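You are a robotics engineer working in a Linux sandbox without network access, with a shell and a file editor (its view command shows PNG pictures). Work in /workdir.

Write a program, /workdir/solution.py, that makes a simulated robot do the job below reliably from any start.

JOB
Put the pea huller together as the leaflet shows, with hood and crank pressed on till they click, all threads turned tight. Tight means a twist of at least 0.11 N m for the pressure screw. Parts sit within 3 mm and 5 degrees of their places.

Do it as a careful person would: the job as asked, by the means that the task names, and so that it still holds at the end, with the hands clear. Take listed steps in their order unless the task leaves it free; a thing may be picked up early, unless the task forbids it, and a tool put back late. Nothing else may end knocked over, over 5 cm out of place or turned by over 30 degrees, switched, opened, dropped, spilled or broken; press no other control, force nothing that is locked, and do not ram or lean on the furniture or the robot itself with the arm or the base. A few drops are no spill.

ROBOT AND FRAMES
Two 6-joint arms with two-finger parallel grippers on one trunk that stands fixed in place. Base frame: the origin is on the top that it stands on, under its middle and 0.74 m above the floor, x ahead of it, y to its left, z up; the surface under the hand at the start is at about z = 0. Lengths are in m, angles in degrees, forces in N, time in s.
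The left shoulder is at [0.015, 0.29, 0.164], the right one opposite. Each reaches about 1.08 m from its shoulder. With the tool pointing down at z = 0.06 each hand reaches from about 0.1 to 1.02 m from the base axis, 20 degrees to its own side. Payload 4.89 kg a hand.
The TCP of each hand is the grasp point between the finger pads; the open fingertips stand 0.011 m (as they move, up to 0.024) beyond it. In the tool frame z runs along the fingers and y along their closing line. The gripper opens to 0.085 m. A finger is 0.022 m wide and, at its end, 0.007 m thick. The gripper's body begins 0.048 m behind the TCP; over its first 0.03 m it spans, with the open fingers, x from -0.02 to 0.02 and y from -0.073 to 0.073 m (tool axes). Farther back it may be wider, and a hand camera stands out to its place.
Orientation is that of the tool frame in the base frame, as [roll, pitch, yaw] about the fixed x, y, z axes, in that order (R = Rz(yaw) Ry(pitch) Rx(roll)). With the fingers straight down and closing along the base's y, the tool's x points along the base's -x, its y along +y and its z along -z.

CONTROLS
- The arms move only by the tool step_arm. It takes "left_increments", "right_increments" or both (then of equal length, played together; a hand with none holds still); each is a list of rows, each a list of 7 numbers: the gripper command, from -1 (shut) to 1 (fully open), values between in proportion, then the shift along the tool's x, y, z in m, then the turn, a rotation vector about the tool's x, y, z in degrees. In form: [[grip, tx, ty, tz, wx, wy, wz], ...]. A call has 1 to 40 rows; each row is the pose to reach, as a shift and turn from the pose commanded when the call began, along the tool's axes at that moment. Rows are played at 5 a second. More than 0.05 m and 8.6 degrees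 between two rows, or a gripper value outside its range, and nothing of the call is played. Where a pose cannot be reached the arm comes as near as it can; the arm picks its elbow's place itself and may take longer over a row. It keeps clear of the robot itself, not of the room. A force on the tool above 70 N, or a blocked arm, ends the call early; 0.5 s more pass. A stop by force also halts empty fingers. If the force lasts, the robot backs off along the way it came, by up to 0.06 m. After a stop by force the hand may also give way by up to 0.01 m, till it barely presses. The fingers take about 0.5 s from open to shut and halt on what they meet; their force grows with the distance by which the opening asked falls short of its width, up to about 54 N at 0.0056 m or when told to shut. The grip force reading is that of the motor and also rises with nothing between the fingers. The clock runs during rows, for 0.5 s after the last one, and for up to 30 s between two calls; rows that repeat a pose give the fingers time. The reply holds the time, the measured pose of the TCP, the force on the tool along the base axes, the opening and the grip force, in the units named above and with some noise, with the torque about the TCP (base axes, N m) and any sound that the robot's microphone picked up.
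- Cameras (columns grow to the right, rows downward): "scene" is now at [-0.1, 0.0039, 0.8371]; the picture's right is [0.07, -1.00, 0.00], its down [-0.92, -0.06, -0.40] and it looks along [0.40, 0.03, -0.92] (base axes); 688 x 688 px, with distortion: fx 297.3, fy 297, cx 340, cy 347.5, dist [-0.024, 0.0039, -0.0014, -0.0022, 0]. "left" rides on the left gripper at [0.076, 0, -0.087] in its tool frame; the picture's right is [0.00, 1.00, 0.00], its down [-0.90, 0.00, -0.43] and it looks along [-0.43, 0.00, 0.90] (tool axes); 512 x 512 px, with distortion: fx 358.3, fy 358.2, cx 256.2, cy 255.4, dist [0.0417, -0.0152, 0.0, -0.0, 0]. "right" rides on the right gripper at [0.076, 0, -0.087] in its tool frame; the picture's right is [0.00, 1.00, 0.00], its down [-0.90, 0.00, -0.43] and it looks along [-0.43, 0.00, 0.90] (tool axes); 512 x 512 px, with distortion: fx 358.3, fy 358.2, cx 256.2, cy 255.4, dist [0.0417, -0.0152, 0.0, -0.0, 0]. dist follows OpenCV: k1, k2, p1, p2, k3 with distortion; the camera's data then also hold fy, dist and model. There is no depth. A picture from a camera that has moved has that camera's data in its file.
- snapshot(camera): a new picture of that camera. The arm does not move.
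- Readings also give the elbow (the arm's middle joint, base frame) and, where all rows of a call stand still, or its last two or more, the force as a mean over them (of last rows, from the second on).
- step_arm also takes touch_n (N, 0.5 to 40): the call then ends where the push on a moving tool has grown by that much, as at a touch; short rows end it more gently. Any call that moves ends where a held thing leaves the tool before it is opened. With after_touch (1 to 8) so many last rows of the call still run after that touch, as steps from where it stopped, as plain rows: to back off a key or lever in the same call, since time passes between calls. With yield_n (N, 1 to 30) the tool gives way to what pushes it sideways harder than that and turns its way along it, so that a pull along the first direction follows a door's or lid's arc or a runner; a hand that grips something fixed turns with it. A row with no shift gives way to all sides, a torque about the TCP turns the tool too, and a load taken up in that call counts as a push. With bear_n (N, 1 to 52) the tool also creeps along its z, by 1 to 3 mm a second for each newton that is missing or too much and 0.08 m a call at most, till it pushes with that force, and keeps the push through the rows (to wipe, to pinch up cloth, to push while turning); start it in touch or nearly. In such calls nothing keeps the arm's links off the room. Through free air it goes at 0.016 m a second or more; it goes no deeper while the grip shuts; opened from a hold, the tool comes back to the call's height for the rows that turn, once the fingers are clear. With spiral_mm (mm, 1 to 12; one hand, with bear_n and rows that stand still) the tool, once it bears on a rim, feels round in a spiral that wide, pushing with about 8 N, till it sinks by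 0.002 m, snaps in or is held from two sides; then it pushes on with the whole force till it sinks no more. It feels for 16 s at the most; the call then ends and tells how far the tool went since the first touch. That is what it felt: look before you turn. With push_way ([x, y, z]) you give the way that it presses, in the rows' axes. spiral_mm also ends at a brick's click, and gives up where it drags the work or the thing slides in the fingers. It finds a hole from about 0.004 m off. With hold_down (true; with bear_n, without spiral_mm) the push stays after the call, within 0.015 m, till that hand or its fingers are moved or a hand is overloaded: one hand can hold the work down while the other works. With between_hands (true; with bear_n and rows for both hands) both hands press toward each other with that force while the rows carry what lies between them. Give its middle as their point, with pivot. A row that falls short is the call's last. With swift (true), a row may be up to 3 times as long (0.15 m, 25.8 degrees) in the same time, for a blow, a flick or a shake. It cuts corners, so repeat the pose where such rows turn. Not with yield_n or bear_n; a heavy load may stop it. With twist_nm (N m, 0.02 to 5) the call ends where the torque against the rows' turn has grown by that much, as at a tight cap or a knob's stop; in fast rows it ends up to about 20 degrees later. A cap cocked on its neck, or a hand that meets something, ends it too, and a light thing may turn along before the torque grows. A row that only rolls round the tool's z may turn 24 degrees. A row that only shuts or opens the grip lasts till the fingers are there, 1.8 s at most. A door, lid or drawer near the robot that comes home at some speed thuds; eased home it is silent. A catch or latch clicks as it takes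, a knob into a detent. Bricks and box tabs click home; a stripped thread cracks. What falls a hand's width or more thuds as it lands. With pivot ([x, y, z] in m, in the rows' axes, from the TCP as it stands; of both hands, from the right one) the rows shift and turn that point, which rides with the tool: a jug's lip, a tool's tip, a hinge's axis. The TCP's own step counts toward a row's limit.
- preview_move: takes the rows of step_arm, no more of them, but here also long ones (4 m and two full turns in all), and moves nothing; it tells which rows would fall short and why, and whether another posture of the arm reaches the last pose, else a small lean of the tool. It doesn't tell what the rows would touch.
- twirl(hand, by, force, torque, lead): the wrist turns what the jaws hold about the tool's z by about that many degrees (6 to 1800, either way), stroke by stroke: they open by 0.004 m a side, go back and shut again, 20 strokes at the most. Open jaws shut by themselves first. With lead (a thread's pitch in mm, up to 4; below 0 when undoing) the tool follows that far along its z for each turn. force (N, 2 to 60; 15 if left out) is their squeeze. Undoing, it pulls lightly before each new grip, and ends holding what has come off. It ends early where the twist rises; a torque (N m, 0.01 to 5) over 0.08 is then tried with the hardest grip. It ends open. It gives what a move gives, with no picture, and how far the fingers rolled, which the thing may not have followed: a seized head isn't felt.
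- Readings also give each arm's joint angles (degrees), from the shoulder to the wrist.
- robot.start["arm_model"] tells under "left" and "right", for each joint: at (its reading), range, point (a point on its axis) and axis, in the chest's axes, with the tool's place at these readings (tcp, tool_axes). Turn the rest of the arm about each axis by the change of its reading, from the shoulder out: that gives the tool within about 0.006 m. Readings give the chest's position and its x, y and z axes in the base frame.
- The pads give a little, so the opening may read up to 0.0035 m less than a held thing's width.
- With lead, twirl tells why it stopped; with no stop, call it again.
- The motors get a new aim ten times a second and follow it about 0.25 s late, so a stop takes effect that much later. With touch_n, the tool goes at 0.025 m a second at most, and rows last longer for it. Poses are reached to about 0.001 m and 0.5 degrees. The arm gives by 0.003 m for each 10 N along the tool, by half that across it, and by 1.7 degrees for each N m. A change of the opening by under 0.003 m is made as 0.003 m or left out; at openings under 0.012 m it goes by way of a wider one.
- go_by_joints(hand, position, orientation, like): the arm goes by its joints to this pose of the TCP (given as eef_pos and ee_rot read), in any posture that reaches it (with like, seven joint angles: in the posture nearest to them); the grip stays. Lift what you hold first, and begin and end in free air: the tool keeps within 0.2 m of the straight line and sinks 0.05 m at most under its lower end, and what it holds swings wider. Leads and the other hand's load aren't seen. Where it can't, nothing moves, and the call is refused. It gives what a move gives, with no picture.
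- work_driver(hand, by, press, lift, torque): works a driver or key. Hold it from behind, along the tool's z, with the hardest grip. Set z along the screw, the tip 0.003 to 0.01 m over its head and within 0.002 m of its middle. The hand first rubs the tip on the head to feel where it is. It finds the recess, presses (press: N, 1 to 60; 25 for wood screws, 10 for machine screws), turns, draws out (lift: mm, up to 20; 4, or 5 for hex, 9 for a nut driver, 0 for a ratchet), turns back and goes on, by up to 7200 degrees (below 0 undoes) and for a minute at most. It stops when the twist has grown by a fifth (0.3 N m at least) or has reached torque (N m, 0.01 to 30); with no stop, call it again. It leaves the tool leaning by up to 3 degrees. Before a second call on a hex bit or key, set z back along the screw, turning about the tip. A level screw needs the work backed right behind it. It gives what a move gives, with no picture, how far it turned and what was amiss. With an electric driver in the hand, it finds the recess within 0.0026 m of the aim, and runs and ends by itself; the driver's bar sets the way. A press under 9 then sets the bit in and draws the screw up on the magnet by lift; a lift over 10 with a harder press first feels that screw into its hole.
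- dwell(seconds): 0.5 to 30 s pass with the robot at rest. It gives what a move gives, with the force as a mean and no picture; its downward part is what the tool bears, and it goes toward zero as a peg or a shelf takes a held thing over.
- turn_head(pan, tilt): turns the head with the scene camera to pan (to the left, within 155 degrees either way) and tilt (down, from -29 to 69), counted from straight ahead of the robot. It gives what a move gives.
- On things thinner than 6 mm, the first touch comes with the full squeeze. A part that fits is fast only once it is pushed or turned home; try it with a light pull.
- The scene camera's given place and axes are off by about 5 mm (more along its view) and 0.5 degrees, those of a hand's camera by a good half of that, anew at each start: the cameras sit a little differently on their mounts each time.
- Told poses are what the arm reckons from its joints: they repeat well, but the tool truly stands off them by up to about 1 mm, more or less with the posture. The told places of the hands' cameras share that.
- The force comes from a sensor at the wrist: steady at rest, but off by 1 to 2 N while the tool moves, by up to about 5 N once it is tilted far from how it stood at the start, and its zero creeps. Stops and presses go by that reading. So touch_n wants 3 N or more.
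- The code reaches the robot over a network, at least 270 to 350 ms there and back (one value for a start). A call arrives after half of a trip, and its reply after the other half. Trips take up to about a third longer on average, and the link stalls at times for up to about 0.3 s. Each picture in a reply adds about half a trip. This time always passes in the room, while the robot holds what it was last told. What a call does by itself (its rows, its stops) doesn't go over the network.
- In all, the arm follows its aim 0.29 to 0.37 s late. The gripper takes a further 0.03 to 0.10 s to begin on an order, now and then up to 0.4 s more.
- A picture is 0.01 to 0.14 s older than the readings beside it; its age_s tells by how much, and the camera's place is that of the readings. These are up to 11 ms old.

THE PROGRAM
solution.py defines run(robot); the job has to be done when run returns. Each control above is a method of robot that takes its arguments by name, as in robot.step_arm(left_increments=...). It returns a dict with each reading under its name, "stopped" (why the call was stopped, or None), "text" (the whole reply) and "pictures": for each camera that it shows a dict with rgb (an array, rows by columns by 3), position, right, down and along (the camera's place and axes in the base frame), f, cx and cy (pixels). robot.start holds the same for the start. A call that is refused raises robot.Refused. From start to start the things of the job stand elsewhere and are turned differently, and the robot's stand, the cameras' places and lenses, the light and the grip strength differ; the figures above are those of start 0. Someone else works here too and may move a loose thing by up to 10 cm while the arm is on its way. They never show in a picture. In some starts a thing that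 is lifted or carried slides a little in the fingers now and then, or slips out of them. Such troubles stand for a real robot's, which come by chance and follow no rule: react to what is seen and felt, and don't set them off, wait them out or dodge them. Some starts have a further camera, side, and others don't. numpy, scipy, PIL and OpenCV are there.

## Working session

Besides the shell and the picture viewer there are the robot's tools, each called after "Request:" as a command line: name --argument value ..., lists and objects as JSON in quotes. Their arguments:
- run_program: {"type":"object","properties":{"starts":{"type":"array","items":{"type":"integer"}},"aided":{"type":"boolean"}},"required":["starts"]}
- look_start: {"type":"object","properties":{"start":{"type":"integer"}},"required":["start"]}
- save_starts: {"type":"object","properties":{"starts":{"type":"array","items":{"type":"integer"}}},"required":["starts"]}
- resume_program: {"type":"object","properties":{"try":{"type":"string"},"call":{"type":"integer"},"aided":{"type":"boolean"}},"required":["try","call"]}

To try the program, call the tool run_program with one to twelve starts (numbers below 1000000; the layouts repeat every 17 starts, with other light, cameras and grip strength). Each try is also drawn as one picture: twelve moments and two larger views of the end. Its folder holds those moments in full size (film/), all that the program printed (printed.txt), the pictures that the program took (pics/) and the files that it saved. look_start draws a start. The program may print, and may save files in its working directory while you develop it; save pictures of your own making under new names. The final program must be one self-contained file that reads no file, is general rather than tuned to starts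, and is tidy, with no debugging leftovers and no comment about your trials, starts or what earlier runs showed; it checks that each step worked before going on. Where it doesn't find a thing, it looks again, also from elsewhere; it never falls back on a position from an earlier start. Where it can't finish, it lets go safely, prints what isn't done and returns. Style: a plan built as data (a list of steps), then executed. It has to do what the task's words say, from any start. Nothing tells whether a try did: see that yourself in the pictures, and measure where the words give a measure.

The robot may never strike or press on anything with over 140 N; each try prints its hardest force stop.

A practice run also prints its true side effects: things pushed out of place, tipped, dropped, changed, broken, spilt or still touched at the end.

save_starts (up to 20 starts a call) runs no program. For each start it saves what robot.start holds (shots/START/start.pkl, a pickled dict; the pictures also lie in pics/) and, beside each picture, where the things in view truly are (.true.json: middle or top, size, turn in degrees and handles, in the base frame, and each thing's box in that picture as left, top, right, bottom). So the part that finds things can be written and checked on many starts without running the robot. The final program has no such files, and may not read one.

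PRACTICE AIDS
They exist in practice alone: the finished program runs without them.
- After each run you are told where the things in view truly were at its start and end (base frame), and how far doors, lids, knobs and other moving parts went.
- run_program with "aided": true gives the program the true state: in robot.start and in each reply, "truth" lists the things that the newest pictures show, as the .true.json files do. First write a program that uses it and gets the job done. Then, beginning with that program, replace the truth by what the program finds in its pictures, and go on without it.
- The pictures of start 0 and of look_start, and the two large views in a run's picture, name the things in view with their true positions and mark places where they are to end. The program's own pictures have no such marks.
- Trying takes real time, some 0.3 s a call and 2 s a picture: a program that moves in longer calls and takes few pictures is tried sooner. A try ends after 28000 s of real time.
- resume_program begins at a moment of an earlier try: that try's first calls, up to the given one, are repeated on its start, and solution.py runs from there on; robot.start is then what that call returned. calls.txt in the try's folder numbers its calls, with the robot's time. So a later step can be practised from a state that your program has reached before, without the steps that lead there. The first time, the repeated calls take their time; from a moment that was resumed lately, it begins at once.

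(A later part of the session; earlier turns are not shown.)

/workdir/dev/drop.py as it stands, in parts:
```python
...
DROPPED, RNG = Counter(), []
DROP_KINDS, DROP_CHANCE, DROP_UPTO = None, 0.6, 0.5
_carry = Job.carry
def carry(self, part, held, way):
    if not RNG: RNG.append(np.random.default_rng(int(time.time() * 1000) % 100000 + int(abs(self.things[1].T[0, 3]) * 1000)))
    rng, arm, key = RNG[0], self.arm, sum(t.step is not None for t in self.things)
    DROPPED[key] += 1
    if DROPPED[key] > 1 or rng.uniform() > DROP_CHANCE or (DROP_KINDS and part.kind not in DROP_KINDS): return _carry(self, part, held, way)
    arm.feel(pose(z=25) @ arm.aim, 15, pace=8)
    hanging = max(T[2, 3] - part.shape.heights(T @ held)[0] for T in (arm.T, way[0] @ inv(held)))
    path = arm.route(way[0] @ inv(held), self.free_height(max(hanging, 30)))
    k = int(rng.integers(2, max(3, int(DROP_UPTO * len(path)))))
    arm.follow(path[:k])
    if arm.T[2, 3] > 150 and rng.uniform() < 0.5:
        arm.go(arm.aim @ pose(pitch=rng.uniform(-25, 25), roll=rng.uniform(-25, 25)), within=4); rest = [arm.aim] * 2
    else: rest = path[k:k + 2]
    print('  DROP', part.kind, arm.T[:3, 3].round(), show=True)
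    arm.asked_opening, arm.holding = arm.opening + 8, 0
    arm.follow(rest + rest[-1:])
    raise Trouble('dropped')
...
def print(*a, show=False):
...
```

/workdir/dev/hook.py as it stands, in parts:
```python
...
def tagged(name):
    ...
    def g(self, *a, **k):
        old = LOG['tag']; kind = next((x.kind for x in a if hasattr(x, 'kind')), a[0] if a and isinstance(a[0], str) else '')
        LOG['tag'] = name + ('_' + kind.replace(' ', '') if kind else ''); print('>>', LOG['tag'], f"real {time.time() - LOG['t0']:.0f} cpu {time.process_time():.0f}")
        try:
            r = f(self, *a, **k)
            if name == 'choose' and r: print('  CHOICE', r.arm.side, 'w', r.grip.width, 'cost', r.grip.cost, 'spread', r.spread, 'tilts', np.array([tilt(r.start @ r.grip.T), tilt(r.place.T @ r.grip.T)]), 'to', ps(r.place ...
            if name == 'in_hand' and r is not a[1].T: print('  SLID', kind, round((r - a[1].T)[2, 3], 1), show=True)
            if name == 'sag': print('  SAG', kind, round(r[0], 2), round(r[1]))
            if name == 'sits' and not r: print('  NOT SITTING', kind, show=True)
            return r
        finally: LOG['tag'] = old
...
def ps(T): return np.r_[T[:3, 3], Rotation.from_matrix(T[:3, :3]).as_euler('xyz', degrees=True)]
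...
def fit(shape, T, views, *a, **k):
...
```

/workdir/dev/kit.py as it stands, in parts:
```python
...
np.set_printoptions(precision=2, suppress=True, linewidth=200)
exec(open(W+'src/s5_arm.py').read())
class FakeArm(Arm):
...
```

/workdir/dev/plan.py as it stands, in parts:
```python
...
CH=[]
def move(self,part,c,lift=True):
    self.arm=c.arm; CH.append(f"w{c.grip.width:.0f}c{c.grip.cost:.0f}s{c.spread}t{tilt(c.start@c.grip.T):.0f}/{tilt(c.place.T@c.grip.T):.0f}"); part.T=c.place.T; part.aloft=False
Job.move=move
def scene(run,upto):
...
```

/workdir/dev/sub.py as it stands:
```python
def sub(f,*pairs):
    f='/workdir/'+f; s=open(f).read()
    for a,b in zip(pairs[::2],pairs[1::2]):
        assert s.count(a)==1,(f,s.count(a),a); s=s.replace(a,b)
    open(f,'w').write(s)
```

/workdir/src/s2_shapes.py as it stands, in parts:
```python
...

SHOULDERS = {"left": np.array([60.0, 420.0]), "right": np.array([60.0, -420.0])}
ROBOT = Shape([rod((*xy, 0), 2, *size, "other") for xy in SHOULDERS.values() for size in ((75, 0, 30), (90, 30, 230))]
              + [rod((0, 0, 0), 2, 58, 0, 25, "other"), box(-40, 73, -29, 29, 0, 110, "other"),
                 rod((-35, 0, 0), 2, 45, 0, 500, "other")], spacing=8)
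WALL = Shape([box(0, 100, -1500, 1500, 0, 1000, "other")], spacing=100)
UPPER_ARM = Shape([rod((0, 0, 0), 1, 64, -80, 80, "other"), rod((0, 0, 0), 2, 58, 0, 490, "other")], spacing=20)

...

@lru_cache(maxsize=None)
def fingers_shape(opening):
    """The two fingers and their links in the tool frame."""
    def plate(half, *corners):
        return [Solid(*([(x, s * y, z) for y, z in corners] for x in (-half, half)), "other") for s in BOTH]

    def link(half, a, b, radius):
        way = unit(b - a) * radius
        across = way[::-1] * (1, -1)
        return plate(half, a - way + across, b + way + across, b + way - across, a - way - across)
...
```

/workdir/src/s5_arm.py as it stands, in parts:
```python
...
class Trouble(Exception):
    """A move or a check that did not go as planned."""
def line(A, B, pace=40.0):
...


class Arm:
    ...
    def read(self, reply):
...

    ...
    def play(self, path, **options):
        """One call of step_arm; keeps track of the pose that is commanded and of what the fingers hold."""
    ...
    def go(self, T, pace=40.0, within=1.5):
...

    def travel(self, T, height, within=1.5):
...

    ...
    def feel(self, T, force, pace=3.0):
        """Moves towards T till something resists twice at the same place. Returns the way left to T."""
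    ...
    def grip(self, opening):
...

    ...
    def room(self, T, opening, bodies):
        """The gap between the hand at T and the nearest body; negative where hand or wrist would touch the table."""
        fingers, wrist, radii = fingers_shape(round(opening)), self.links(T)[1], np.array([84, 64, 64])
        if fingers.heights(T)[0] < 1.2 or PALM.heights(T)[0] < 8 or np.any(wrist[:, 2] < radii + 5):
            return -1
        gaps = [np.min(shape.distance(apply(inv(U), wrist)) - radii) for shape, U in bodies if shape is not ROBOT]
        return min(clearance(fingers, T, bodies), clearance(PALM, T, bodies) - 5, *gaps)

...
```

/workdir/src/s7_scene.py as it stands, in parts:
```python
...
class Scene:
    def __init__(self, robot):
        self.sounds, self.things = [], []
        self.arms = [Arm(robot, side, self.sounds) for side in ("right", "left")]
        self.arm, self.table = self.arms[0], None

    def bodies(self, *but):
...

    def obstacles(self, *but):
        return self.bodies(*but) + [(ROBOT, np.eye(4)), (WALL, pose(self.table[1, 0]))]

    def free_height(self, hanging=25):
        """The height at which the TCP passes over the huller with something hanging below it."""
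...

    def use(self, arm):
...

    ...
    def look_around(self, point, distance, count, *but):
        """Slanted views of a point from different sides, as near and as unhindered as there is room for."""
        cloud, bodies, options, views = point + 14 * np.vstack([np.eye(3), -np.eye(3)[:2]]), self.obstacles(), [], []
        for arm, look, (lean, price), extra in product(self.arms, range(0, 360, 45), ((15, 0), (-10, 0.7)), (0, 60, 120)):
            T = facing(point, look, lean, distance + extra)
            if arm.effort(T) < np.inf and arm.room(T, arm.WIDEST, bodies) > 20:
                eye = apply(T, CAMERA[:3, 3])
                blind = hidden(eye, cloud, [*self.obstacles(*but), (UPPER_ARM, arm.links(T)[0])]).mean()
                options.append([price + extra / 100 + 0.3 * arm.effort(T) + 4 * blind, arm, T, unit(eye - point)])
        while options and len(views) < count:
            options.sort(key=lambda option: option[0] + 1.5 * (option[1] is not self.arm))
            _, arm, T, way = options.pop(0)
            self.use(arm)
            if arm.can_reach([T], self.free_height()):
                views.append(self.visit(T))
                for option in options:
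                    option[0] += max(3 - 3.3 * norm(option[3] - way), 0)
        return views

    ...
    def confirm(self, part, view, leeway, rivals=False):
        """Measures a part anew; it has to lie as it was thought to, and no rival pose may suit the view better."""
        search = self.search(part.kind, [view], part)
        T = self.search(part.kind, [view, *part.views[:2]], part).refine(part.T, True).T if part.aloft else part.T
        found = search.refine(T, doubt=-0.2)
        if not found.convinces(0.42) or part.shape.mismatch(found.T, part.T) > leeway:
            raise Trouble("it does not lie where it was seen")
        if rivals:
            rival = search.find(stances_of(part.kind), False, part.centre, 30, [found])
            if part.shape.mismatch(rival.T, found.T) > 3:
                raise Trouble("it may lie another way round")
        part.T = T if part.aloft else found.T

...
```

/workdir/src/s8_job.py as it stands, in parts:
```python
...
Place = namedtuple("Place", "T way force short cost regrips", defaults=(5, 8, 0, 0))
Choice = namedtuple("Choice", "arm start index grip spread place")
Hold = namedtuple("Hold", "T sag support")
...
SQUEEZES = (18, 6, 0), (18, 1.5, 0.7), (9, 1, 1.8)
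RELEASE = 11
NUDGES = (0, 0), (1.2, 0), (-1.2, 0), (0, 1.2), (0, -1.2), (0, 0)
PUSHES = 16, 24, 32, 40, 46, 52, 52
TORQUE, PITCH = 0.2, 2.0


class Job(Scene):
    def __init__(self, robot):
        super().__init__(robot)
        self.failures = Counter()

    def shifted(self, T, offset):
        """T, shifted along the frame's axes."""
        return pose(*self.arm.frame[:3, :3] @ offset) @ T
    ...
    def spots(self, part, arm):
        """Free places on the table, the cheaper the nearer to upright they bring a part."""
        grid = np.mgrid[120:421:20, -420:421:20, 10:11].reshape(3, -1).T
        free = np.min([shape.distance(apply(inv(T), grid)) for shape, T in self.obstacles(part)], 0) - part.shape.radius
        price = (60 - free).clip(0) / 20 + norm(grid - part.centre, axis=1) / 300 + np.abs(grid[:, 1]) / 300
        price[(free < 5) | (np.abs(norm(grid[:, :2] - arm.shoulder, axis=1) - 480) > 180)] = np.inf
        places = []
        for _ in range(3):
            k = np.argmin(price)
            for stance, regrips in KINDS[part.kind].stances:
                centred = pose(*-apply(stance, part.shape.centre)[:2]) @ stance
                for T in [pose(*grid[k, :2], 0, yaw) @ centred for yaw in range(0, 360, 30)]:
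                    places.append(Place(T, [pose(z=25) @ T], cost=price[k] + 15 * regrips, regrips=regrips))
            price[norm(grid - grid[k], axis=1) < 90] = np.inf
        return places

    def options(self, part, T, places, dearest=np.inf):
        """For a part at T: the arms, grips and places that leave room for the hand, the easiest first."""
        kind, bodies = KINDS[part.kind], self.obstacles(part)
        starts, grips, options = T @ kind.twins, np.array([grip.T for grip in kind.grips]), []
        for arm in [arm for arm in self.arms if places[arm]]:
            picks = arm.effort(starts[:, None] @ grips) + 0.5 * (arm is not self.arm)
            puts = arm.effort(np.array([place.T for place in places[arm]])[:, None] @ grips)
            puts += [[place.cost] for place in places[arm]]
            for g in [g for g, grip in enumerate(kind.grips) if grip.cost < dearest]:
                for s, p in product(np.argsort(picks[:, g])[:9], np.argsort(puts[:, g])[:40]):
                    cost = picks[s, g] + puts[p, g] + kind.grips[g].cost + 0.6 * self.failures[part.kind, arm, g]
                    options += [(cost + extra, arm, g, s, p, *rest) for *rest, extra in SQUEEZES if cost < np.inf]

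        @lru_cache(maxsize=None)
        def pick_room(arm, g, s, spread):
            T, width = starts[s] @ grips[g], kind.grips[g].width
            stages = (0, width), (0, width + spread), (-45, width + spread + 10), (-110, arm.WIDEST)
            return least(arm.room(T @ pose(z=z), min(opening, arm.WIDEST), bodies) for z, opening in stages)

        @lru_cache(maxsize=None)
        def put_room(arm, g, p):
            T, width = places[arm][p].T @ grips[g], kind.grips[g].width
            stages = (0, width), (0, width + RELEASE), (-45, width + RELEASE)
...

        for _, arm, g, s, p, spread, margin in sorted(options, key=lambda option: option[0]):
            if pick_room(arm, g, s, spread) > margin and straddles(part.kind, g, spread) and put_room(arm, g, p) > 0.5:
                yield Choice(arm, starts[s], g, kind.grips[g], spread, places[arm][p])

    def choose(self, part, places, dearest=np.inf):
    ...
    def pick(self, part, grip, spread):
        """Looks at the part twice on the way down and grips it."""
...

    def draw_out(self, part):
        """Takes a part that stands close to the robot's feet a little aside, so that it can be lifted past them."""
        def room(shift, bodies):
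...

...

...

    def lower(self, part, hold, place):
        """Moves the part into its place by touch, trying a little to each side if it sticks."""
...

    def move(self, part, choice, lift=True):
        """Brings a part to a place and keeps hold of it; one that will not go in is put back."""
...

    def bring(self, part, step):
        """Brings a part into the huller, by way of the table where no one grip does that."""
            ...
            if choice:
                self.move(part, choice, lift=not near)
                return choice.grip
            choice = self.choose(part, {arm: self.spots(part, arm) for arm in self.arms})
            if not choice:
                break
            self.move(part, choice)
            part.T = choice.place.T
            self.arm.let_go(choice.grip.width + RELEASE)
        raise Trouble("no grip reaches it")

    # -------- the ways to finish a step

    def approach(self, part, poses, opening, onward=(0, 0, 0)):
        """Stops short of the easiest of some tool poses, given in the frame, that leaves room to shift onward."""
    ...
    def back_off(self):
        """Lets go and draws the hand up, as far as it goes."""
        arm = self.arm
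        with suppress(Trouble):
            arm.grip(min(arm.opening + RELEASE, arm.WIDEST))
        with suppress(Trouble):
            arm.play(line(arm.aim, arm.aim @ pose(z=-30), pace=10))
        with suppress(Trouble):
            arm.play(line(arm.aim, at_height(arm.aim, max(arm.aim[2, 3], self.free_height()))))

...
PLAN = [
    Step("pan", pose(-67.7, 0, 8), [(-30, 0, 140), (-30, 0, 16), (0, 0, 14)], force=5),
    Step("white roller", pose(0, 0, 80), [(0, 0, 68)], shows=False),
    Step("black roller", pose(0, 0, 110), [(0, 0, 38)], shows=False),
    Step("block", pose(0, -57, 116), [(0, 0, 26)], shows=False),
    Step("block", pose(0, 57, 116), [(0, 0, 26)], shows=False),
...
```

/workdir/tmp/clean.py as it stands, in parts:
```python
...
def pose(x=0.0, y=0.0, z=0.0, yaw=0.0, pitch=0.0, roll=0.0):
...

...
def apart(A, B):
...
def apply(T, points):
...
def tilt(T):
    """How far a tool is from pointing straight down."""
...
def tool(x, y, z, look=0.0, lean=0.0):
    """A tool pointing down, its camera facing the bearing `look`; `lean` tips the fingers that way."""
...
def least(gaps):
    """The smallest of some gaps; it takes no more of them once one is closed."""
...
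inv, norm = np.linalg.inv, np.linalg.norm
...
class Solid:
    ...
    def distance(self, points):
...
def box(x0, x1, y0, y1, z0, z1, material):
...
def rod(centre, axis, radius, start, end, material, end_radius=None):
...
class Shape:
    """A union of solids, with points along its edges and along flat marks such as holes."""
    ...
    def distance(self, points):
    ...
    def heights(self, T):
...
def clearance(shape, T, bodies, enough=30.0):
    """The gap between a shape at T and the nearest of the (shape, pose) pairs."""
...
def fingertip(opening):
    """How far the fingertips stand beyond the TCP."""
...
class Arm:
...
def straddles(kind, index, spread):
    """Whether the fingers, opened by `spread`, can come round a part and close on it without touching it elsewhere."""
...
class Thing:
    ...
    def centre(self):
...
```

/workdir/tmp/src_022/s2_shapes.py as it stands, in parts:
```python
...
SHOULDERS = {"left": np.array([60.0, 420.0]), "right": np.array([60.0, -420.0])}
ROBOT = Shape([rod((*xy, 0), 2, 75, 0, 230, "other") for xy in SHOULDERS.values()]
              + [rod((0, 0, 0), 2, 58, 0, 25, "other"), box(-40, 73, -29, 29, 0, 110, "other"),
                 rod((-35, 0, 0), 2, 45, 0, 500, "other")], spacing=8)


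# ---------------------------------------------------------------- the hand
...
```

```bash
cd /workdir/dev && python3 - <<'E'
from sub import sub
s=open('/workdir/src/s2_shapes.py').read()
a=s.index('SHOULDERS = {'); b=s.index('WALL = ')
s=s[:a]+'''SHOULDERS = {"left": np.array([60.0, 420.0]), "right": np.array([60.0, -420.0])}
MAST = rod((0, 0, 0), 2, 58, 0, 25, "other"), box(-40, 73, -29, 29, 0, 110, "other"), rod((-35, 0, 0), 2, 45, 0, 500, "other")
# The robot's fixed parts as they look, and with the berth that is kept round the arms' feet.
ROBOT, BERTH = (Shape([*MAST, *(rod((*xy, 0), 2, radius, 0, 230, "other") for xy in SHOULDERS.values())], spacing=8)
                for radius in (75, 92))
'''+s[b:]
open('/workdir/src/s2_shapes.py','w').write(s)
sub('src/s5_arm.py','if shape is not ROBOT]','if shape is not BERTH]')
sub('src/s7_scene.py','[(ROBOT, np.eye(4)), (WALL','[(BERTH, np.eye(4)), (WALL',
'self.arm, self.table = self.arms[0], None','self.arm, self.table = self.arms[0], np.array([[-1500, -1500], [1500, 1500]])',
'doubt=-0.2)','doubt=-4 / part.shape.radius)',
'[*self.obstacles(*but), (UPPER_ARM','[*self.bodies(*but), (ROBOT, np.eye(4)), (UPPER_ARM')
s=open('/workdir/src/s8_job.py').read()
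a=s.index('    def draw_out('); b=s.index('    def lower(')
s=s[:a]+'''    def carry(self, part, held, way):
        """Carries the part over everything and goes along the way."""
        arm = self.arm
        hanging = max(T[2, 3] - part.shape.heights(T @ held)[0] for T in (arm.T, way[0] @ inv(held)))
        arm.travel(way[0] @ inv(held), self.free_height(max(hanging, 30)))
        for T in way[1:]:
            arm.go(T @ inv(held), pace=20)

'''+s[b:]
a=s.index('    def move('); b=s.index('    def bring(')
s=s[:a]+'''    def transfer(self, part, hold, choice):
        """Takes a gripped part out and over to its place; one that will not go in is put back."""
        arm, way, rest = self.arm, choice.place.way, pose(*choice.aside) @ part.T
        for shift in way_out(choice.aside, (25,)):
            if arm.feel(shift @ part.T @ inv(hold.T), 15, pace=8) > 5:
                raise Trouble("it is caught on something")
        try:
            self.carry(part, hold.T, way)
            self.lower(part, hold, choice.place)
        except Trouble:
            if arm.holding:
                for T in way[-2::-1] if apart(arm.T @ hold.T, way[-1])[0] < 15 else ():
                    arm.go(T @ inv(hold.T), pace=20)
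                back = Place(rest, [pose(z=40) @ rest], short=np.inf)
                self.carry(part, hold.T, back.way)
                self.lower(part, hold._replace(support=0), back)
            raise

    def move(self, part, choice, near=False):
        """Brings a part to a place and keeps hold of it; one that is `near` it is not lifted first."""
        self.use(choice.arm)
        self.failures[part.kind, choice.arm, choice.index] += 1
        part.T = choice.start
        hold = self.pick(part, choice.grip, choice.spread)
        self.things.remove(part)
        if near:
            self.lower(part, hold, choice.place)
        else:
            self.transfer(part, hold, choice)
        self.failures[part.kind, choice.arm, choice.index] -= 1
        self.things.append(part)
        part.aloft, part.views = False, []

'''+s[b:]
open('/workdir/src/s8_job.py','w').write(s)
sub('src/s8_job.py','"arm start index grip spread place"','"arm start index grip spread aside place"',
'self.move(part, choice, lift=not near)','self.move(part, choice, near)',
'''TORQUE, PITCH = 0.2, 2.0
''','''TORQUE, PITCH = 0.2, 2.0
ASIDES = [(0, 0)] + [pose(yaw=angle)[:2, 0] * distance for distance in (10, 20, 40, 60, 85) for angle in range(0, 360, 45)]
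RISE = 25, 45, 70, 100, 130


def way_out(aside, heights):
    """Shifts that take a part aside just above its ground, and then up."""
    low = [pose(*share * aside, 7) for share in (0.6, 1)] if any(aside) else []
    return low + [pose(*aside, z) for z in heights]
''','''        @lru_cache(maxsize=None)
        def put_room(''','''        @lru_cache(maxsize=None)
        def find_aside(arm, g, s):
            def free(T):
                return min(arm.room(T @ grips[g], kind.grips[g].width, bodies), clearance(part.shape, T, bodies)) > 0.5

            return next((aside for aside in ASIDES if all(free(shift @ starts[s]) for shift in way_out(aside, RISE))), None)

        @lru_cache(maxsize=None)
        def put_room(''','''            if pick_room(arm, g, s, spread) > margin and straddles(part.kind, g, spread) and put_room(arm, g, p) > 0.5:
                yield Choice(arm, starts[s], g, kind.grips[g], spread, places[arm][p])
''','''            if (pick_room(arm, g, s, spread) > margin and straddles(part.kind, g, spread) and put_room(arm, g, p) > 0.5
                    and find_aside(arm, g, s) is not None):
                yield Choice(arm, starts[s], g, kind.grips[g], spread, find_aside(arm, g, s), places[arm][p])
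''','''        """Lets go and draws the hand up, as far as it goes."""
        arm = self.arm
''','''        """Lets go, draws the hand back till there is room above it, and lifts it as far as it goes."""
        arm = self.arm

        def can_rise(T):
            return least(arm.room(pose(z=z) @ T, arm.opening, self.obstacles()) for z in RISE) > 0

''','''            arm.play(line(arm.aim, arm.aim @ pose(z=-30), pace=10))
''','''            stops = [arm.aim @ pose(z=-distance) for distance in (30, 60, 110)]
            arm.play(line(arm.aim, next(filter(can_rise, stops), stops[0]), pace=10))
''')
sub('dev/hook.py',"'to', ps(r.place.T))","'aside', np.array(r.aside), 'to', ps(r.place.T))")
sub('dev/drop.py',"    arm.feel(pose(z=25) @ arm.aim, 15, pace=8)\n","")
sub('dev/plan.py','def move(self,part,c,lift=True):','def move(self,part,c,near=False):','''/{tilt(c.place.T@c.grip.T):.0f}")''','''/{tilt(c.place.T@c.grip.T):.0f}"+(f"A{np.array(c.aside)}" if any(c.aside) else ''))''')
E
cd .. && ./build.sh && cd dev && cat > plan2.py <<'E'
from plan import *
import sys
# whole plan offline on recorded layouts, and the screw under the rollers
for run in sorted(r.split('/')[-1] for r in glob.glob('/workdir/runs/02[356]*'))[int(sys.argv[1])::2]:
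    job,_=scene(run,PLAN[0]); out=[]; t0=time.time()
    for step in PLAN:
        part=next((t for t in job.things if t.kind==step.kind and not t.step),None); CH.clear()
        try: job.bring(part,step)
        except Trouble: CH.append('FAIL')
        if len(CH)>1 or 'A' in CH[0] or 'FAIL' in CH: out.append(f'{step.kind}:{",".join(CH)}')
        part.fit(step,job.arm.frame)
    print(run,f'{time.time()-t0:.0f}s',*out,flush=True)
if sys.argv[1]=='0':
    job,part=scene('026_start12',PLAN[8]); part.T=pose(199.7,-130.8,36,0,0,180); part.aloft=True; CH.clear(); t0=time.time(); job.bring(part,PLAN[8]); print(CH,time.time()-t0)
E
export OMP_NUM_THREADS=1 OPENBLAS_NUM_THREADS=1; python3 plan2.py 0 > ../tmp/p1.txt 2>&1 & python3 plan2.py 1; wait; cat ../tmp/p1.txt
```

```text
built
023_start12 3s crank:w8c3s18t0/0,w20c0s18t0/0
023_start16 2s
023_start9 3s chute:w64c2s18t15/15,w12c0s18t0/0 crank:w8c3s18t15/15A[20.  0.],w20c0s18t0/0
025_start35 2s
025_start37 2s
025_start39 2s
025_start41 3s chute:w64c2s18t0/0,w12c0s18t0/0
025_start43 3s chute:w12c4s18t30/30,w12c0s18t0/0 crank:w8c3s18t15/15A[20.  0.],w20c0s18t0/0
026_start12 3s crank:w8c3s18t0/0,w20c0s18t0/0
026_start14 3s chute:w64c2s18t0/0,w12c0s18t0/0
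026_start16 2s
026_start8 2s
023_start0 2s
023_start15 2s crank:w20c0s18t0/0A[20.  0.]
023_start2 2s
025_start34 1s
025_start36 2s
025_start38 2s chute:w12c4s18t0/0,w12c0s18t0/0
025_start40 3s chute:w64c2s18t0/0A[ -0. -10.],w12c0s18t0/0
025_start42 2s
026_start10 2s
026_start13 6s chute:w64c2s18t15/15,w12c0s18t0/0
026_start15 2s crank:w20c0s18t0/0A[20.  0.]
026_start6 3s chute:w64c2s18t0/0A[ -0. -10.],w12c0s18t0/0
['w7c3s9t60/30A[40.  0.]', 'w25c4s18t45/45', 'w25c0s18t0/0'] 9.156578779220581
```

```bash
cd /workdir/dev && python3 - <<'E'
from sub import sub
s=open('/workdir/src/s2_shapes.py').read()
a=s.index('MAST = '); b=s.index('WALL = ')
s=s[:a]+'''ROBOT = Shape([rod((*xy, 0), 2, 75, 0, 230, "other") for xy in SHOULDERS.values()]
              + [rod((0, 0, 0), 2, 58, 0, 25, "other"), box(-40, 73, -29, 29, 0, 110, "other"),
                 rod((-35, 0, 0), 2, 45, 0, 500, "other")], spacing=8)
BERTH = Shape([rod((*xy, 0), 2, 92, 0, 230, "other") for xy in SHOULDERS.values()], spacing=8)  # For carried parts.
'''+s[b:]
open('/workdir/src/s2_shapes.py','w').write(s)
sub('src/s5_arm.py','if shape is not BERTH]','if shape is not ROBOT]')
sub('src/s7_scene.py','[(BERTH, np.eye(4)), (WALL','[(ROBOT, np.eye(4)), (WALL','[*self.bodies(*but), (ROBOT, np.eye(4)), (UPPER_ARM','[*self.obstacles(*but), (UPPER_ARM')
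sub('src/s8_job.py','''                return min(arm.room(T @ grips[g], kind.grips[g].width, bodies), clearance(part.shape, T, bodies)) > 0.5
''','''                return (clearance(part.shape, T, [*bodies, (BERTH, np.eye(4))]) > 0.5
                        and arm.room(T @ grips[g], kind.grips[g].width, bodies) > 0.5)
''','''        free = np.min([shape.distance(apply(inv(T), grid)) for shape, T in self.obstacles(part)], 0) - part.shape.radius
''','''        bodies = [*self.obstacles(part), (BERTH, np.eye(4))]
        free = np.min([shape.distance(apply(inv(T), grid)) for shape, T in bodies], 0) - part.shape.radius
''')
E
cd .. && ./build.sh && cd dev; export OMP_NUM_THREADS=1 OPENBLAS_NUM_THREADS=1; python3 plan2.py 0 > ../tmp/p1.txt 2>&1 & python3 plan2.py 1 | grep :; wait; grep "[:,]" ../tmp/p1.txt; (timeout 550 python3 plan.py 2 10 pan "white roller" "black roller" chute > ../tmp/p1.txt 2>&1 & timeout 550 python3 plan.py 2 8 block hood > ../tmp/p2.txt 2>&1; wait; cat ../tmp/p1.txt ../tmp/p2.txt)
```

```text
built
023_start9 2s chute:w64c2s18t15/15,w12c0s18t0/0 crank:w8c3s18t15/15A[20.  0.],w20c0s18t0/0
025_start43 3s chute:w12c4s18t30/30,w12c0s18t0/0 crank:w8c3s18t15/15A[20.  0.],w20c0s18t0/0
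023_start15 2s crank:w20c0s18t0/0A[20.  0.]
025_start40 2s chute:w12c0s18t0/0A[ -0. -10.]
026_start13 6s chute:w64c2s18t15/15,w12c0s18t0/0
026_start15 2s crank:w20c0s18t0/0A[20.  0.]
026_start6 2s chute:w12c0s18t0/0A[ -0. -10.]
['w7c3s9t60/30A[40.  0.]', 'w25c4s18t45/45', 'w25c0s18t0/0'] 8.602109432220459
pan 0 10/10 0.1s ['w17c0s18t0/0']
pan 1 10/10 0.4s ['w17c0s18t30/60']
pan 2 10/10 0.7s ['w1c3s18t60/30', 'w17c0s18t0/0']
pan 3 10/10 0.7s ['w1c3s18t60/30', 'w17c0s18t0/0']
pan 4 10/10 1.3s ['w17c4s18t0/0', 'w17c4s18t45/45', 'w17c0s18t60/30']
white roller 1 10/10 0.6s ['w30c0s18t15/0']
black roller 1 10/10 0.4s ['w30c0s18t15/0']
chute 0 10/10 0.1s ['w12c0s18t0/0']
chute 1 10/10 1.1s ['w8c7s18t0/0', 'w12c4s18t45/45', 'w12c0s18t0/0']
chute 2 10/10 2.8s ['w8c7s18t60/30', 'w12c4s18t45/45', 'w12c0s18t0/0']
block 0 8/8 0.3s ['w21c0s18t0/0']
block 1 8/8 1.5s ['w22c5s9t30/60', 'w21c0s18t0/0']
block 2 8/8 0.9s ['w21c4s9t45/45', 'w21c0s18t0/0']
block 3 8/8 8.5s ['w21c5s18t30/60', 'w21c4s18t45/45', 'w21c0s18t0/0']
block 0 7/8 2.3s ['w21c0s18t0/0'] start7[135.  -2.]gap2n0
block 1 8/8 0.5s ['w22c5s9t60/30', 'w21c0s18t0/0']
block 2 8/8 0.7s ['w21c4s18t60/30A[40.  0.]', 'w21c0s18t0/0']
block 3 8/8 3.3s ['w21c5s18t30/60', 'w21c4s18t30/60', 'w21c0s18t0/0']
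hood 0 8/8 0.1s ['w56c0s18t0/0']
hood 1 8/8 0.2s ['w56c0s18t45/45']
hood 2 8/8 0.7s ['w26c2s18t30/60', 'w56c0s18t45/45']
hood 3 8/8 0.6s ['w56c1s18t30/60', 'w56c0s18t60/30']
```

```bash
cd /workdir/dev && python3 - <<'E'
from sub import sub
sub('src/s8_job.py','''            if not choice:
                break
            self.move(part, choice)
''','''            if not choice:
                self.shove(part)
                break
            self.move(part, choice)
''','''        raise Trouble("no grip reaches it")

    # -------- the ways to finish a step
''','''        raise Trouble("no grip reached it")

    def shove(self, part):
        """Pushes a part along its ground with the shut fingers, the way that gains the most room."""
        bodies, corners = self.obstacles(part), apply(part.T, part.shape.corners)

        def room(way, distance):
            return clearance(part.shape, pose(*distance * way) @ part.T, bodies, 60)

        ways = [pose(yaw=angle)[:3, 0] for angle in range(0, 360, 30)]
        for way in sorted(ways, key=lambda way: -room(way, SHOVE)):
            if room(way, SHOVE) > 10 and room(way, 10) > min(room(way, 0), 0) - 1:
                behind = part.centre - way * (np.max((part.centre - corners) @ way) + 18)
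                poses = [tool(*behind[:2], corners[:, 2].min() + 3 + lean / 5, look, lean) @ pose(z=-fingertip(0))
                         for look in range(0, 360, 45) for lean in (0, 20, 40)]
                with suppress(Trouble):
                    T = self.approach(part, inv(self.arm.frame) @ np.array(poses), 0, SHOVE * way @ self.arm.frame[:3, :3])
                    if self.arm.feel(T, 5, pace=5) < 3:
                        self.arm.feel(pose(*SHOVE * way) @ T, 6)
                    return

    # -------- the ways to finish a step
''','RELEASE = 11\n','RELEASE, SHOVE = 11, 55\n')
E
cd .. && ./build.sh && cd dev && cat > plan3.py <<'E'
from plan import *
Arm.travel=lambda s,T,h: None; Arm.grip=lambda s,o: None; Arm.go=lambda s,T,**k: None
def feel(s,T,f,pace=3): print('  feel',s.side,T[:3,3],round(tilt(T))); return 0
Arm.feel=feel
job,part=scene('026_start16',PLAN[8]); part.T=pose(165.6,-423.9,12.8,-115.7,0,90); t0=time.time(); job.shove(part); print(time.time()-t0)
job,part=scene('024_start7',PLAN[3]); part.T=pose(135,-2,0,20); t0=time.time(); job.shove(part); print(time.time()-t0)
E
python3 plan3.py; cat >> drop.py <<'E'

# ======== now and then pretend that no grip is found
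SHOVE_CHANCE = 0.25
_choose, SHOVED = Job.choose, Counter()
def choose(self, part, places, *a):
    key = sum(t.step is not None for t in self.things)
    if part.views and RNG and (SHOVED[key] == 1 or not SHOVED[key] and RNG[0].uniform() < SHOVE_CHANCE):
        SHOVED[key] = 1 if a else 2
        if not a: print('  SHOVE', part.kind, part.centre.round(), show=True)
        return None
    return _choose(self, part, places, *a)
Job.choose = choose
E
cd .. && sed -i 's/None, 0.6, 0.5/None, 0.6, 0.6/' dev/drop.py && ./build.sh dev/hook.py dev/drop.py
```

```text
built
  feel right [ 164. -372.   29.] 40
  feel right [ 164. -427.   29.] 40
0.33207225799560547
0.46392273902893066
built
```

Request:
run_program --starts '[0,3,5,6,7,9,11,12]' --aided true

```text
start 0: the program ran to its end; ended at 2015 s after 758 calls; force stops 0; side effects: none; picture: runs/027_start0/film.png
truly, at the start (base frame, m): pea pan middle [0.246, 0.16, 0.018], turned -86.0 degrees; white drive roller middle [0.299, -0.25, 0.023], turned 70.0 degrees; black rubber roller middle [0.364, -0.243, 0.023], turned 11.0 degrees; bearing block middle [0.213, -0.363, 0.015], turned 111.0 degrees; bearing block middle [0.428, -0.282, 0.015], turned -21.0 degrees; feed chute middle [0.262, 0.349, 0.019], turned 98.0 degrees; huller hood middle [0.392, 0.342, 0.013], turned 86.0 degrees; pressure screw middle [0.441, -0.356, 0.014], turned 170.0 degrees; huller crank middle [0.159, -0.176, 0.01], turned 15.0 degrees; huller leaflet middle [0.56, 0.096, 0.133], turned -89.0 degrees; roller rest middle [0.332, -0.24, 0.007], turned -94.0 degrees; screw holder middle [0.315, -0.365, 0.009], turned 0.0 degrees
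truly, at the end (base frame, m): pea pan middle [0.203, 0.0, 0.026], turned -90.0 degrees; white drive roller middle [0.289, -0.013, 0.08], turned 0.0 degrees; black rubber roller middle [0.29, 0.0, 0.11], turned -180.0 degrees; bearing block middle [0.101, -0.323, 0.011], turned 93.0 degrees; bearing block middle [0.29, -0.057, 0.131], turned -90.0 degrees; feed chute middle [0.262, 0.349, 0.019], turned 98.0 degrees; huller hood middle [0.392, 0.342, 0.013], turned 86.0 degrees; pressure screw middle [0.081, -0.276, 0.014], turned -21.0 degrees; pressure screw middle [0.441, -0.356, 0.014], turned 170.0 degrees; huller crank middle [0.159, -0.176, 0.01], turned 15.0 degrees
  DROP white roller [ 300. -237.  167.]
  DROP block [ 259. -253.  214.]
The block: no grip reached it
The block: no grip reached it
  SHOVE block [ 102. -323.   11.]
The block: no grip reached it
The block: no grip reached it
The block: no grip reached it
The block: no grip reached it
The block: no grip reached it
The block: no grip reached it
The block: no grip reached it
The block: no grip reached it
The block: no grip reached it
Stopped: the block could not be fitted. Not done: block, chute, hood, screw, screw, crank.

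start 3: the program ran to its end; ended at 2259 s after 1059 calls; force stops 0; side effects: ps pan was dropped, not set down; ps bearing was dropped, not set down; ps bearing was dropped, not set down; ps feed was dropped, not set down; ps upper was dropped, not set down; picture: runs/027_start3/film.png
truly, at the start (base frame, m): pea pan middle [0.125, 0.176, 0.018], turned 167.0 degrees; white drive roller middle [0.288, -0.239, 0.023], turned 68.0 degrees; black rubber roller middle [0.353, -0.234, 0.023], turned 9.0 degrees; bearing block middle [0.116, -0.077, 0.015], turned 162.0 degrees; bearing block middle [0.221, -0.26, 0.015], turned -19.0 degrees; feed chute middle [0.274, 0.214, 0.019], turned -4.0 degrees; huller hood middle [0.434, 0.352, 0.013], turned 38.0 degrees; pressure screw middle [0.46, -0.174, 0.014], turned 159.0 degrees; pressure screw middle [0.343, -0.428, 0.014], turned 7.0 degrees; huller crank middle [0.144, -0.164, 0.01], turned -9.0 degrees; huller leaflet middle [0.617, 0.003, 0.133], turned -96.0 degrees; screw holder middle [0.315, -0.365, 0.009], turned 0.0 degrees
truly, at the end (base frame, m): pea pan middle [0.204, 0.0, 0.026], turned -90.0 degrees; white drive roller middle [0.29, -0.011, 0.08], turned 0.0 degrees; black rubber roller middle [0.29, 0.0, 0.11], turned 0.0 degrees; bearing block middle [0.29, -0.056, 0.131], turned -90.0 degrees; feed chute middle [0.235, 0.0, 0.086], turned -90.0 degrees; huller hood middle [0.29, 0.0, 0.141], turned -90.0 degrees; pressure screw middle [0.29, -0.057, 0.161], turned 164.0 degrees; pressure screw middle [0.29, 0.057, 0.161], turned 168.0 degrees; huller crank middle [0.29, -0.107, 0.052], turned 1.0 degrees
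  DROP pan [132. 150. 211.]
  DROP black roller [ 352. -164.  200.]
The black roller: it slipped out of the fingers
The black roller: it slipped out of the fingers
The block: it does not lie where it was seen
  SHOVE block [ 86. -12.  15.]
The block: no grip reached it
  DROP block [ 96. -78. 204.]
The block: it slipped out of the fingers
  SHOVE block [ 210. -286.   11.]
The block: no grip reached it
  DROP block [ 195. -276.  206.]
  DROP chute [274. 210. 223.]
The hood: it slipped out of the fingers
  DROP screw [ 380. -302.  244.]
  DROP crank [ 240. -174.  235.]
  SHOVE crank [ 305. -107.   10.]
The crank: no grip reached it

start 5: the program ran to its end; ended at 1600 s after 707 calls; force stops 0; side effects: ps upper was dropped, not set down; ps hood was dropped, not set down; ps bearing was dropped, not set down; picture: runs/027_start5/film.png
truly, at the start (base frame, m): pea pan middle [0.286, 0.11, 0.018], turned 28.0 degrees; white drive roller middle [0.3, -0.348, 0.023], turned 71.0 degrees; black rubber roller middle [0.364, -0.34, 0.023], turned 12.0 degrees; bearing block middle [0.466, -0.29, 0.015], turned -3.0 degrees; bearing block middle [0.23, -0.367, 0.015], turned 135.0 degrees; feed chute middle [0.089, 0.168, 0.019], turned -75.0 degrees; huller hood middle [0.354, 0.242, 0.013], turned 5.0 degrees; pressure screw middle [0.352, -0.217, 0.014], turned 24.0 degrees; pressure screw middle [0.083, -0.066, 0.014], turned 60.0 degrees; huller crank middle [0.216, -0.255, 0.01], turned 0.0 degrees; huller leaflet middle [0.577, 0.005, 0.133], turned -86.0 degrees; roller rest middle [0.332, -0.338, 0.007], turned -93.0 degrees; screw holder middle [0.315, -0.465, 0.009], turned 0.0 degrees
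truly, at the end (base frame, m): pea pan middle [0.203, -0.101, 0.026], turned -90.0 degrees; white drive roller middle [0.291, -0.111, 0.08], turned 180.0 degrees; feed chute middle [0.235, -0.1, 0.086], turned -90.0 degrees; huller hood middle [0.29, -0.1, 0.141], turned 90.0 degrees; pressure screw middle [0.29, -0.157, 0.161], turned -18.0 degrees; pressure screw middle [0.29, -0.043, 0.161], turned 27.0 degrees; huller crank middle [0.29, -0.207, 0.052], turned 179.0 degrees
  DROP black roller [ 357. -241.  201.]
  DROP block [ 279. -204.  214.]
  DROP hood [346. 132. 206.]
The screw: it does not lie where it was seen
  DROP screw [114. -54. 244.]
The crank: it does not lie where it was seen

start 6: the program ran to its end; ended at 2256 s after 981 calls; force stops 0; side effects: none; picture: runs/027_start6/film.png
truly, at the start (base frame, m): pea pan middle [0.122, 0.089, 0.018], turned 163.0 degrees; white drive roller middle [0.298, -0.33, 0.023], turned 62.0 degrees; black rubber roller middle [0.363, -0.331, 0.023], turned 3.0 degrees; bearing block middle [0.387, -0.162, 0.015], turned -173.0 degrees; bearing block middle [0.119, -0.283, 0.015], turned 137.0 degrees; feed chute middle [0.107, 0.271, 0.019], turned 79.0 degrees; huller hood middle [0.369, 0.225, 0.013], turned 65.0 degrees; pressure screw middle [0.44, -0.346, 0.014], turned -33.0 degrees; pressure screw middle [0.368, -0.563, 0.014], turned -137.0 degrees; huller crank middle [0.194, -0.251, 0.01], turned 2.0 degrees; huller leaflet middle [0.587, -0.129, 0.133], turned -88.0 degrees; screw holder middle [0.315, -0.465, 0.009], turned 0.0 degrees
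truly, at the end (base frame, m): pea pan middle [0.203, -0.1, 0.026], turned -90.0 degrees; white drive roller middle [0.29, -0.111, 0.08], turned 180.0 degrees; black rubber roller middle [0.29, -0.099, 0.11], turned -180.0 degrees; bearing block middle [0.29, -0.043, 0.131], turned 90.0 degrees; bearing block middle [0.29, -0.156, 0.131], turned 90.0 degrees; feed chute middle [0.235, -0.1, 0.086], turned -90.0 degrees; huller hood middle [0.29, -0.1, 0.141], turned 90.0 degrees; pressure screw middle [0.29, -0.157, 0.161], turned -112.0 degrees; pressure screw middle [0.29, -0.043, 0.161], turned -28.0 degrees; huller crank middle [0.29, -0.207, 0.052], turned 179.0 degrees
The pan: it slipped out of the fingers
  DROP white roller [ 300. -317.  133.]
The black roller: it slipped out of the fingers
  DROP block [ 175. -249.  209.]
The block: it does not lie where it was seen
  SHOVE block [ 71. 152.  10.]
The block: no grip reached it
The block: it slipped out of the fingers
  SLID block 1.7
  DROP block [ 387. -163.  139.]
  SLID chute 6.1
The hood: it slipped out of the fingers
The screw: it does not lie where it was seen
  SHOVE screw [ 475. -214.    9.]
The screw: no grip reached it
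The crank: it does not lie where it was seen

start 7: the program ran to its end; ended at 2313 s after 1061 calls; force stops 1, the hardest at 152 N; side effects: none; picture: runs/027_start7/film.png
truly, at the start (base frame, m): pea pan middle [0.391, 0.165, 0.018], turned 20.0 degrees; white drive roller middle [0.301, -0.237, 0.023], turned 77.0 degrees; black rubber roller middle [0.364, -0.222, 0.023], turned 18.0 degrees; bearing block middle [0.354, -0.104, 0.015], turned 55.0 degrees; bearing block middle [0.113, -0.062, 0.015], turned -2.0 degrees; feed chute middle [0.167, 0.296, 0.019], turned -76.0 degrees; huller hood middle [0.355, 0.372, 0.013], turned -85.0 degrees; pressure screw middle [0.433, -0.445, 0.014], turned 131.0 degrees; huller crank middle [0.169, -0.14, 0.01], turned 10.0 degrees; huller leaflet middle [0.603, 0.097, 0.133], turned -92.0 degrees; roller rest middle [0.332, -0.224, 0.007], turned -87.0 degrees; screw holder middle [0.315, -0.365, 0.009], turned 0.0 degrees
truly, at the end (base frame, m): pea pan middle [0.204, 0.0, 0.026], turned -90.0 degrees; white drive roller middle [0.29, -0.011, 0.08], turned 0.0 degrees; feed chute middle [0.235, 0.0, 0.086], turned -90.0 degrees; huller hood middle [0.29, 0.0, 0.141], turned 90.0 degrees; pressure screw middle [0.29, 0.057, 0.161], turned -48.0 degrees; pressure screw middle [0.29, -0.057, 0.161], turned -38.0 degrees; huller crank middle [0.291, -0.107, 0.052], turned 2.0 degrees
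  DROP pan [408. 116. 174.]
  SHOVE pan [366. 170.  18.]
The pan: no grip reached it
  DROP white roller [ 302. -188.  202.]
The white roller: the fingers met something on their way down
The white roller: the fingers met something on their way down
The white roller: the fingers met something on their way down
  SHOVE white roller [  97. -167.   15.]
The white roller: no grip reached it
The block: it may lie another way round
The block: the fingers met something on their way down
  DROP screw [ 287. -311.  223.]
  SHOVE screw [ 304. -327.   14.]
The screw: no grip reached it
The screw: it does not lie where it was seen
  SLID screw 1.9
  DROP screw [ 396. -334.  244.]
  SHOVE screw [ 635. -388.   14.]
The screw: no grip reached it
The crank: it does not lie where it was seen
  DROP crank [  82. -108.  199.]
  SHOVE crank [  28. -252.   10.]
The crank: no grip reached it

start 9: the program ran to its end; ended at 3406 s after 1610 calls; force stops 0; side effects: ps bearing was dropped, not set down; ps bearing was dropped, not set down; ps feed was dropped, not set down; picture: runs/027_start9/film.png
truly, at the start (base frame, m): pea pan middle [0.297, 0.325, 0.018], turned 93.0 degrees; white drive roller middle [0.284, -0.078, 0.023], turned 74.0 degrees; black rubber roller middle [0.348, -0.066, 0.023], turned 15.0 degrees; bearing block middle [0.143, -0.087, 0.015], turned 25.0 degrees; bearing block middle [0.203, -0.088, 0.015], turned 134.0 degrees; huller hood middle [0.331, 0.47, 0.013], turned -80.0 degrees; pressure screw middle [0.381, -0.241, 0.014], turned -169.0 degrees; pressure screw middle [0.053, -0.252, 0.014], turned -164.0 degrees; huller crank middle [0.105, -0.002, 0.01], turned 5.0 degrees; huller leaflet middle [0.522, 0.229,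 0.133], turned -89.0 degrees; roller rest middle [0.316, -0.066, 0.007], turned -90.0 degrees
truly, at the end (base frame, m): pea pan middle [0.152, 0.151, 0.026], turned -90.0 degrees; white drive roller middle [0.24, 0.139, 0.08], turned -180.0 degrees; feed chute middle [0.185, 0.15, 0.086], turned -90.0 degrees; huller hood middle [0.24, 0.15, 0.141], turned 90.0 degrees; pressure screw middle [0.24, 0.093, 0.161], turned 175.0 degrees; pressure screw middle [0.24, 0.207, 0.161], turned -102.0 degrees; huller crank middle [0.24, 0.043, 0.052], turned 179.0 degrees
The pan: it does not lie where it was seen
The pan: it slipped out of the fingers
  SHOVE pan [351. 331.  18.]
The pan: no grip reached it
  SLID pan 1.9
  SLID pan 1.9
  DROP white roller [284. -66. 133.]
  DROP block [148. -75. 210.]
The block: it slipped out of the fingers
  SLID block 1.5
  DROP block [204. -87. 178.]
  SHOVE block [ 271. -182.   11.]
The block: no grip reached it
  DROP chute [196. 522. 218.]
  SHOVE chute [172. 514.  19.]
The chute: no grip reached it
The chute: the left arm fell short of a pose
The chute: it slipped out of the fingers
  SLID chute 5.7
The hood: it slipped out of the fingers
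  SHOVE hood [329. 444.  13.]
The hood: no grip reached it
  SLID hood 8.1
  SLID hood 8.1
  SLID hood 8.1
  SLID hood 8.1
  SLID hood 8.1
  SLID hood 8.1
  SLID hood 8.2
The hood: it did not go into its place
  DROP screw [ 329. -104.  223.]
  SHOVE screw [284. 182.  13.]
The screw: no grip reached it
The screw: it slipped out of the fingers
  SLID screw 2.3
  SLID screw 5.3
  DROP crank [127. -62. 236.]
  SHOVE crank [  26. -103.   10.]
The crank: no grip reached it
The crank: it slipped out of the fingers
  NOT SITTING crank
  NOT SITTING crank
The crank: it does not sit in its place

start 11: the program ran to its end; ended at 2160 s after 937 calls; force stops 0; side effects: ps lower was dropped, not set down; ps pan was dropped, not set down; ps upper was dropped, not set down; ps hood was dropped, not set down; picture: runs/027_start11/film.png
truly, at the start (base frame, m): pea pan middle [0.188, 0.253, 0.018], turned 64.0 degrees; white drive roller middle [0.246, -0.185, 0.023], turned 71.0 degrees; black rubber roller middle [0.31, -0.176, 0.023], turned 13.0 degrees; bearing block middle [0.356, -0.317, 0.015], turned 111.0 degrees; bearing block middle [0.048, -0.225, 0.015], turned 86.0 degrees; feed chute middle [0.033, 0.131, 0.019], turned -68.0 degrees; huller hood middle [0.344, 0.449, 0.013], turned -14.0 degrees; pressure screw middle [0.346, -0.37, 0.014], turned 128.0 degrees; pressure screw middle [0.424, -0.206, 0.014], turned -88.0 degrees; huller crank middle [0.092, -0.139, 0.01], turned -1.0 degrees; huller leaflet middle [0.539, 0.07, 0.133], turned -97.0 degrees; roller rest middle [0.278, -0.175, 0.007], turned -93.0 degrees
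truly, at the end (base frame, m): pea pan middle [0.153, 0.05, 0.026], turned -90.0 degrees; white drive roller middle [0.24, 0.039, 0.08], turned -180.0 degrees; black rubber roller middle [0.24, 0.051, 0.11], turned 180.0 degrees; bearing block middle [0.24, -0.006, 0.131], turned 90.0 degrees; feed chute middle [0.185, 0.05, 0.086], turned -90.0 degrees; huller hood middle [0.24, 0.05, 0.141], turned -90.0 degrees; pressure screw middle [0.24, -0.007, 0.161], turned -163.0 degrees; pressure screw middle [0.24, 0.107, 0.161], turned -30.0 degrees; huller crank middle [0.24, -0.057, 0.052], turned 6.0 degrees
  DROP pan [164. 168. 211.]
  SHOVE pan [ 98. 249.  18.]
The pan: no grip reached it
The pan: it has turned in the fingers
The pan: it has turned in the fingers
The pan: it has turned in the fingers
  DROP white roller [ 245. -174.  167.]
  SHOVE white roller [ 279. -185.   23.]
The white roller: no grip reached it
  DROP black roller [ 301. -138.  202.]
  DROP hood [372. 313. 205.]
  DROP screw [ 362. -274.  224.]
  DROP screw [ 380. -106.  244.]
  DROP crank [ 120. -154.  199.]

start 12: the program ran to its end; ended at 2577 s after 1194 calls; force stops 0; side effects: ps lower was dropped, not set down; ps bearing was dropped, not set down; ps pan was dropped, not set down; ps hood was dropped, not set down; ps upper was dropped, not set down; picture: runs/027_start12/film.png
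truly, at the start (base frame, m): pea pan middle [0.248, 0.067, 0.018], turned 7.0 degrees; white drive roller middle [0.198, -0.333, 0.023], turned 73.0 degrees; black rubber roller middle [0.262, -0.323, 0.023], turned 14.0 degrees; bearing block middle [0.331, -0.361, 0.015], turned -159.0 degrees; bearing block middle [0.331, -0.418, 0.015], turned -150.0 degrees; feed chute middle [0.063, 0.262, 0.019], turned 127.0 degrees; huller hood middle [0.21, 0.309, 0.013], turned -115.0 degrees; pressure screw middle [0.325, -0.205, 0.014], turned -69.0 degrees; pressure screw middle [0.271, -0.111, 0.014], turned -92.0 degrees; huller crank middle [0.003, -0.261, 0.01], turned 11.0 degrees; huller leaflet middle [0.514, -0.129, 0.133], turned -92.0 degrees; screw holder middle [0.215, -0.465, 0.009], turned 0.0 degrees
truly, at the end (base frame, m): pea pan middle [0.102, -0.101, 0.026], turned -90.0 degrees; white drive roller middle [0.191, -0.111, 0.08], turned 0.0 degrees; black rubber roller middle [0.19, -0.099, 0.11], turned -180.0 degrees; bearing block middle [0.19, -0.156, 0.131], turned -90.0 degrees; bearing block middle [0.19, -0.043, 0.131], turned 90.0 degrees; feed chute middle [0.135, -0.1, 0.086], turned -90.0 degrees; huller hood middle [0.19, -0.1, 0.141], turned -90.0 degrees; pressure screw middle [0.19, -0.157, 0.161], turned -39.0 degrees; pressure screw middle [0.19, -0.043, 0.161], turned -154.0 degrees; huller crank middle [0.19, -0.207, 0.052], turned 179.0 degrees
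  DROP pan [232.  12. 210.]
The white roller: it may lie another way round
  DROP white roller [ 198. -321.  201.]
The black roller: it does not lie where it was seen
  DROP black roller [ 254. -287.  202.]
  DROP block [ 329. -358.  209.]
  SHOVE block [ 321. -337.   11.]
The block: no grip reached it
The block: it does not lie where it was seen
  DROP block [329. -47. 206.]
  DROP hood [216. 234. 206.]
  SHOVE hood [216. 222.  13.]
The hood: no grip reached it
The screw: it does not lie where it was seen
  DROP screw [ 341. -113.  226.]
  SHOVE screw [ 321. -157.   14.]
The screw: no grip reached it
The screw: it does not lie where it was seen
  DROP screw [ 295. -118.  171.]
  DROP crank [ 105. -270.  234.]
```

```bash
cd /workdir; grep -n "force on the tool\|above 70\|too high\|N;" runs/027_start7/log.txt | grep -v TOUCH | cut -c1-330 | head; echo; grep -n "stopped" runs/027_start7/log.txt | grep -v TOUCH | cut -c1-300 | head
```

```text
145:[111] 238s l n19  [307.3 135.4  97.8] [-179.8   -0.2  179.6] F[-0.5  1.2  0.8] w85.1/0 stops so far: 1, the hardest at 152 N stopped in row 19 (left hand): the force on the tool passed its limit at 152 N (the readings are from after the stop)

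145:[111] 238s l n19  [307.3 135.4  97.8] [-179.8   -0.2  179.6] F[-0.5  1.2  0.8] w85.1/0 stops so far: 1, the hardest at 152 N stopped in row 19 (left hand): the force on the tool passed its limit at 152 N (the readings are from after the stop)
1131:[774] 1652s r n0 {'by': 1440, 'force': 15, 'torque': 0.2, 'lead': 2.0} [289.7 -56.7 185.9] [ 180.     0.1 -144.8] F[0.5 0.1 0.9] w38.0/0 stops so far: 1, the hardest at 152 N fingers rolled: 18.0 strokes: 2 stopped: the twist at the wrist rose to the torque asked for
1328:[900] 1974s r n0 {'by': 1440, 'force': 15, 'torque': 0.2, 'lead': 2.0} [289.4  56.9 186.4] [ 179.5   -0.5 -124.6] F[0.3 0.5 0.3] w38.0/0 stops so far: 1, the hardest at 152 N fingers rolled: 8.0 strokes: 2 stopped: the twist at the wrist rose to the torque asked for
```

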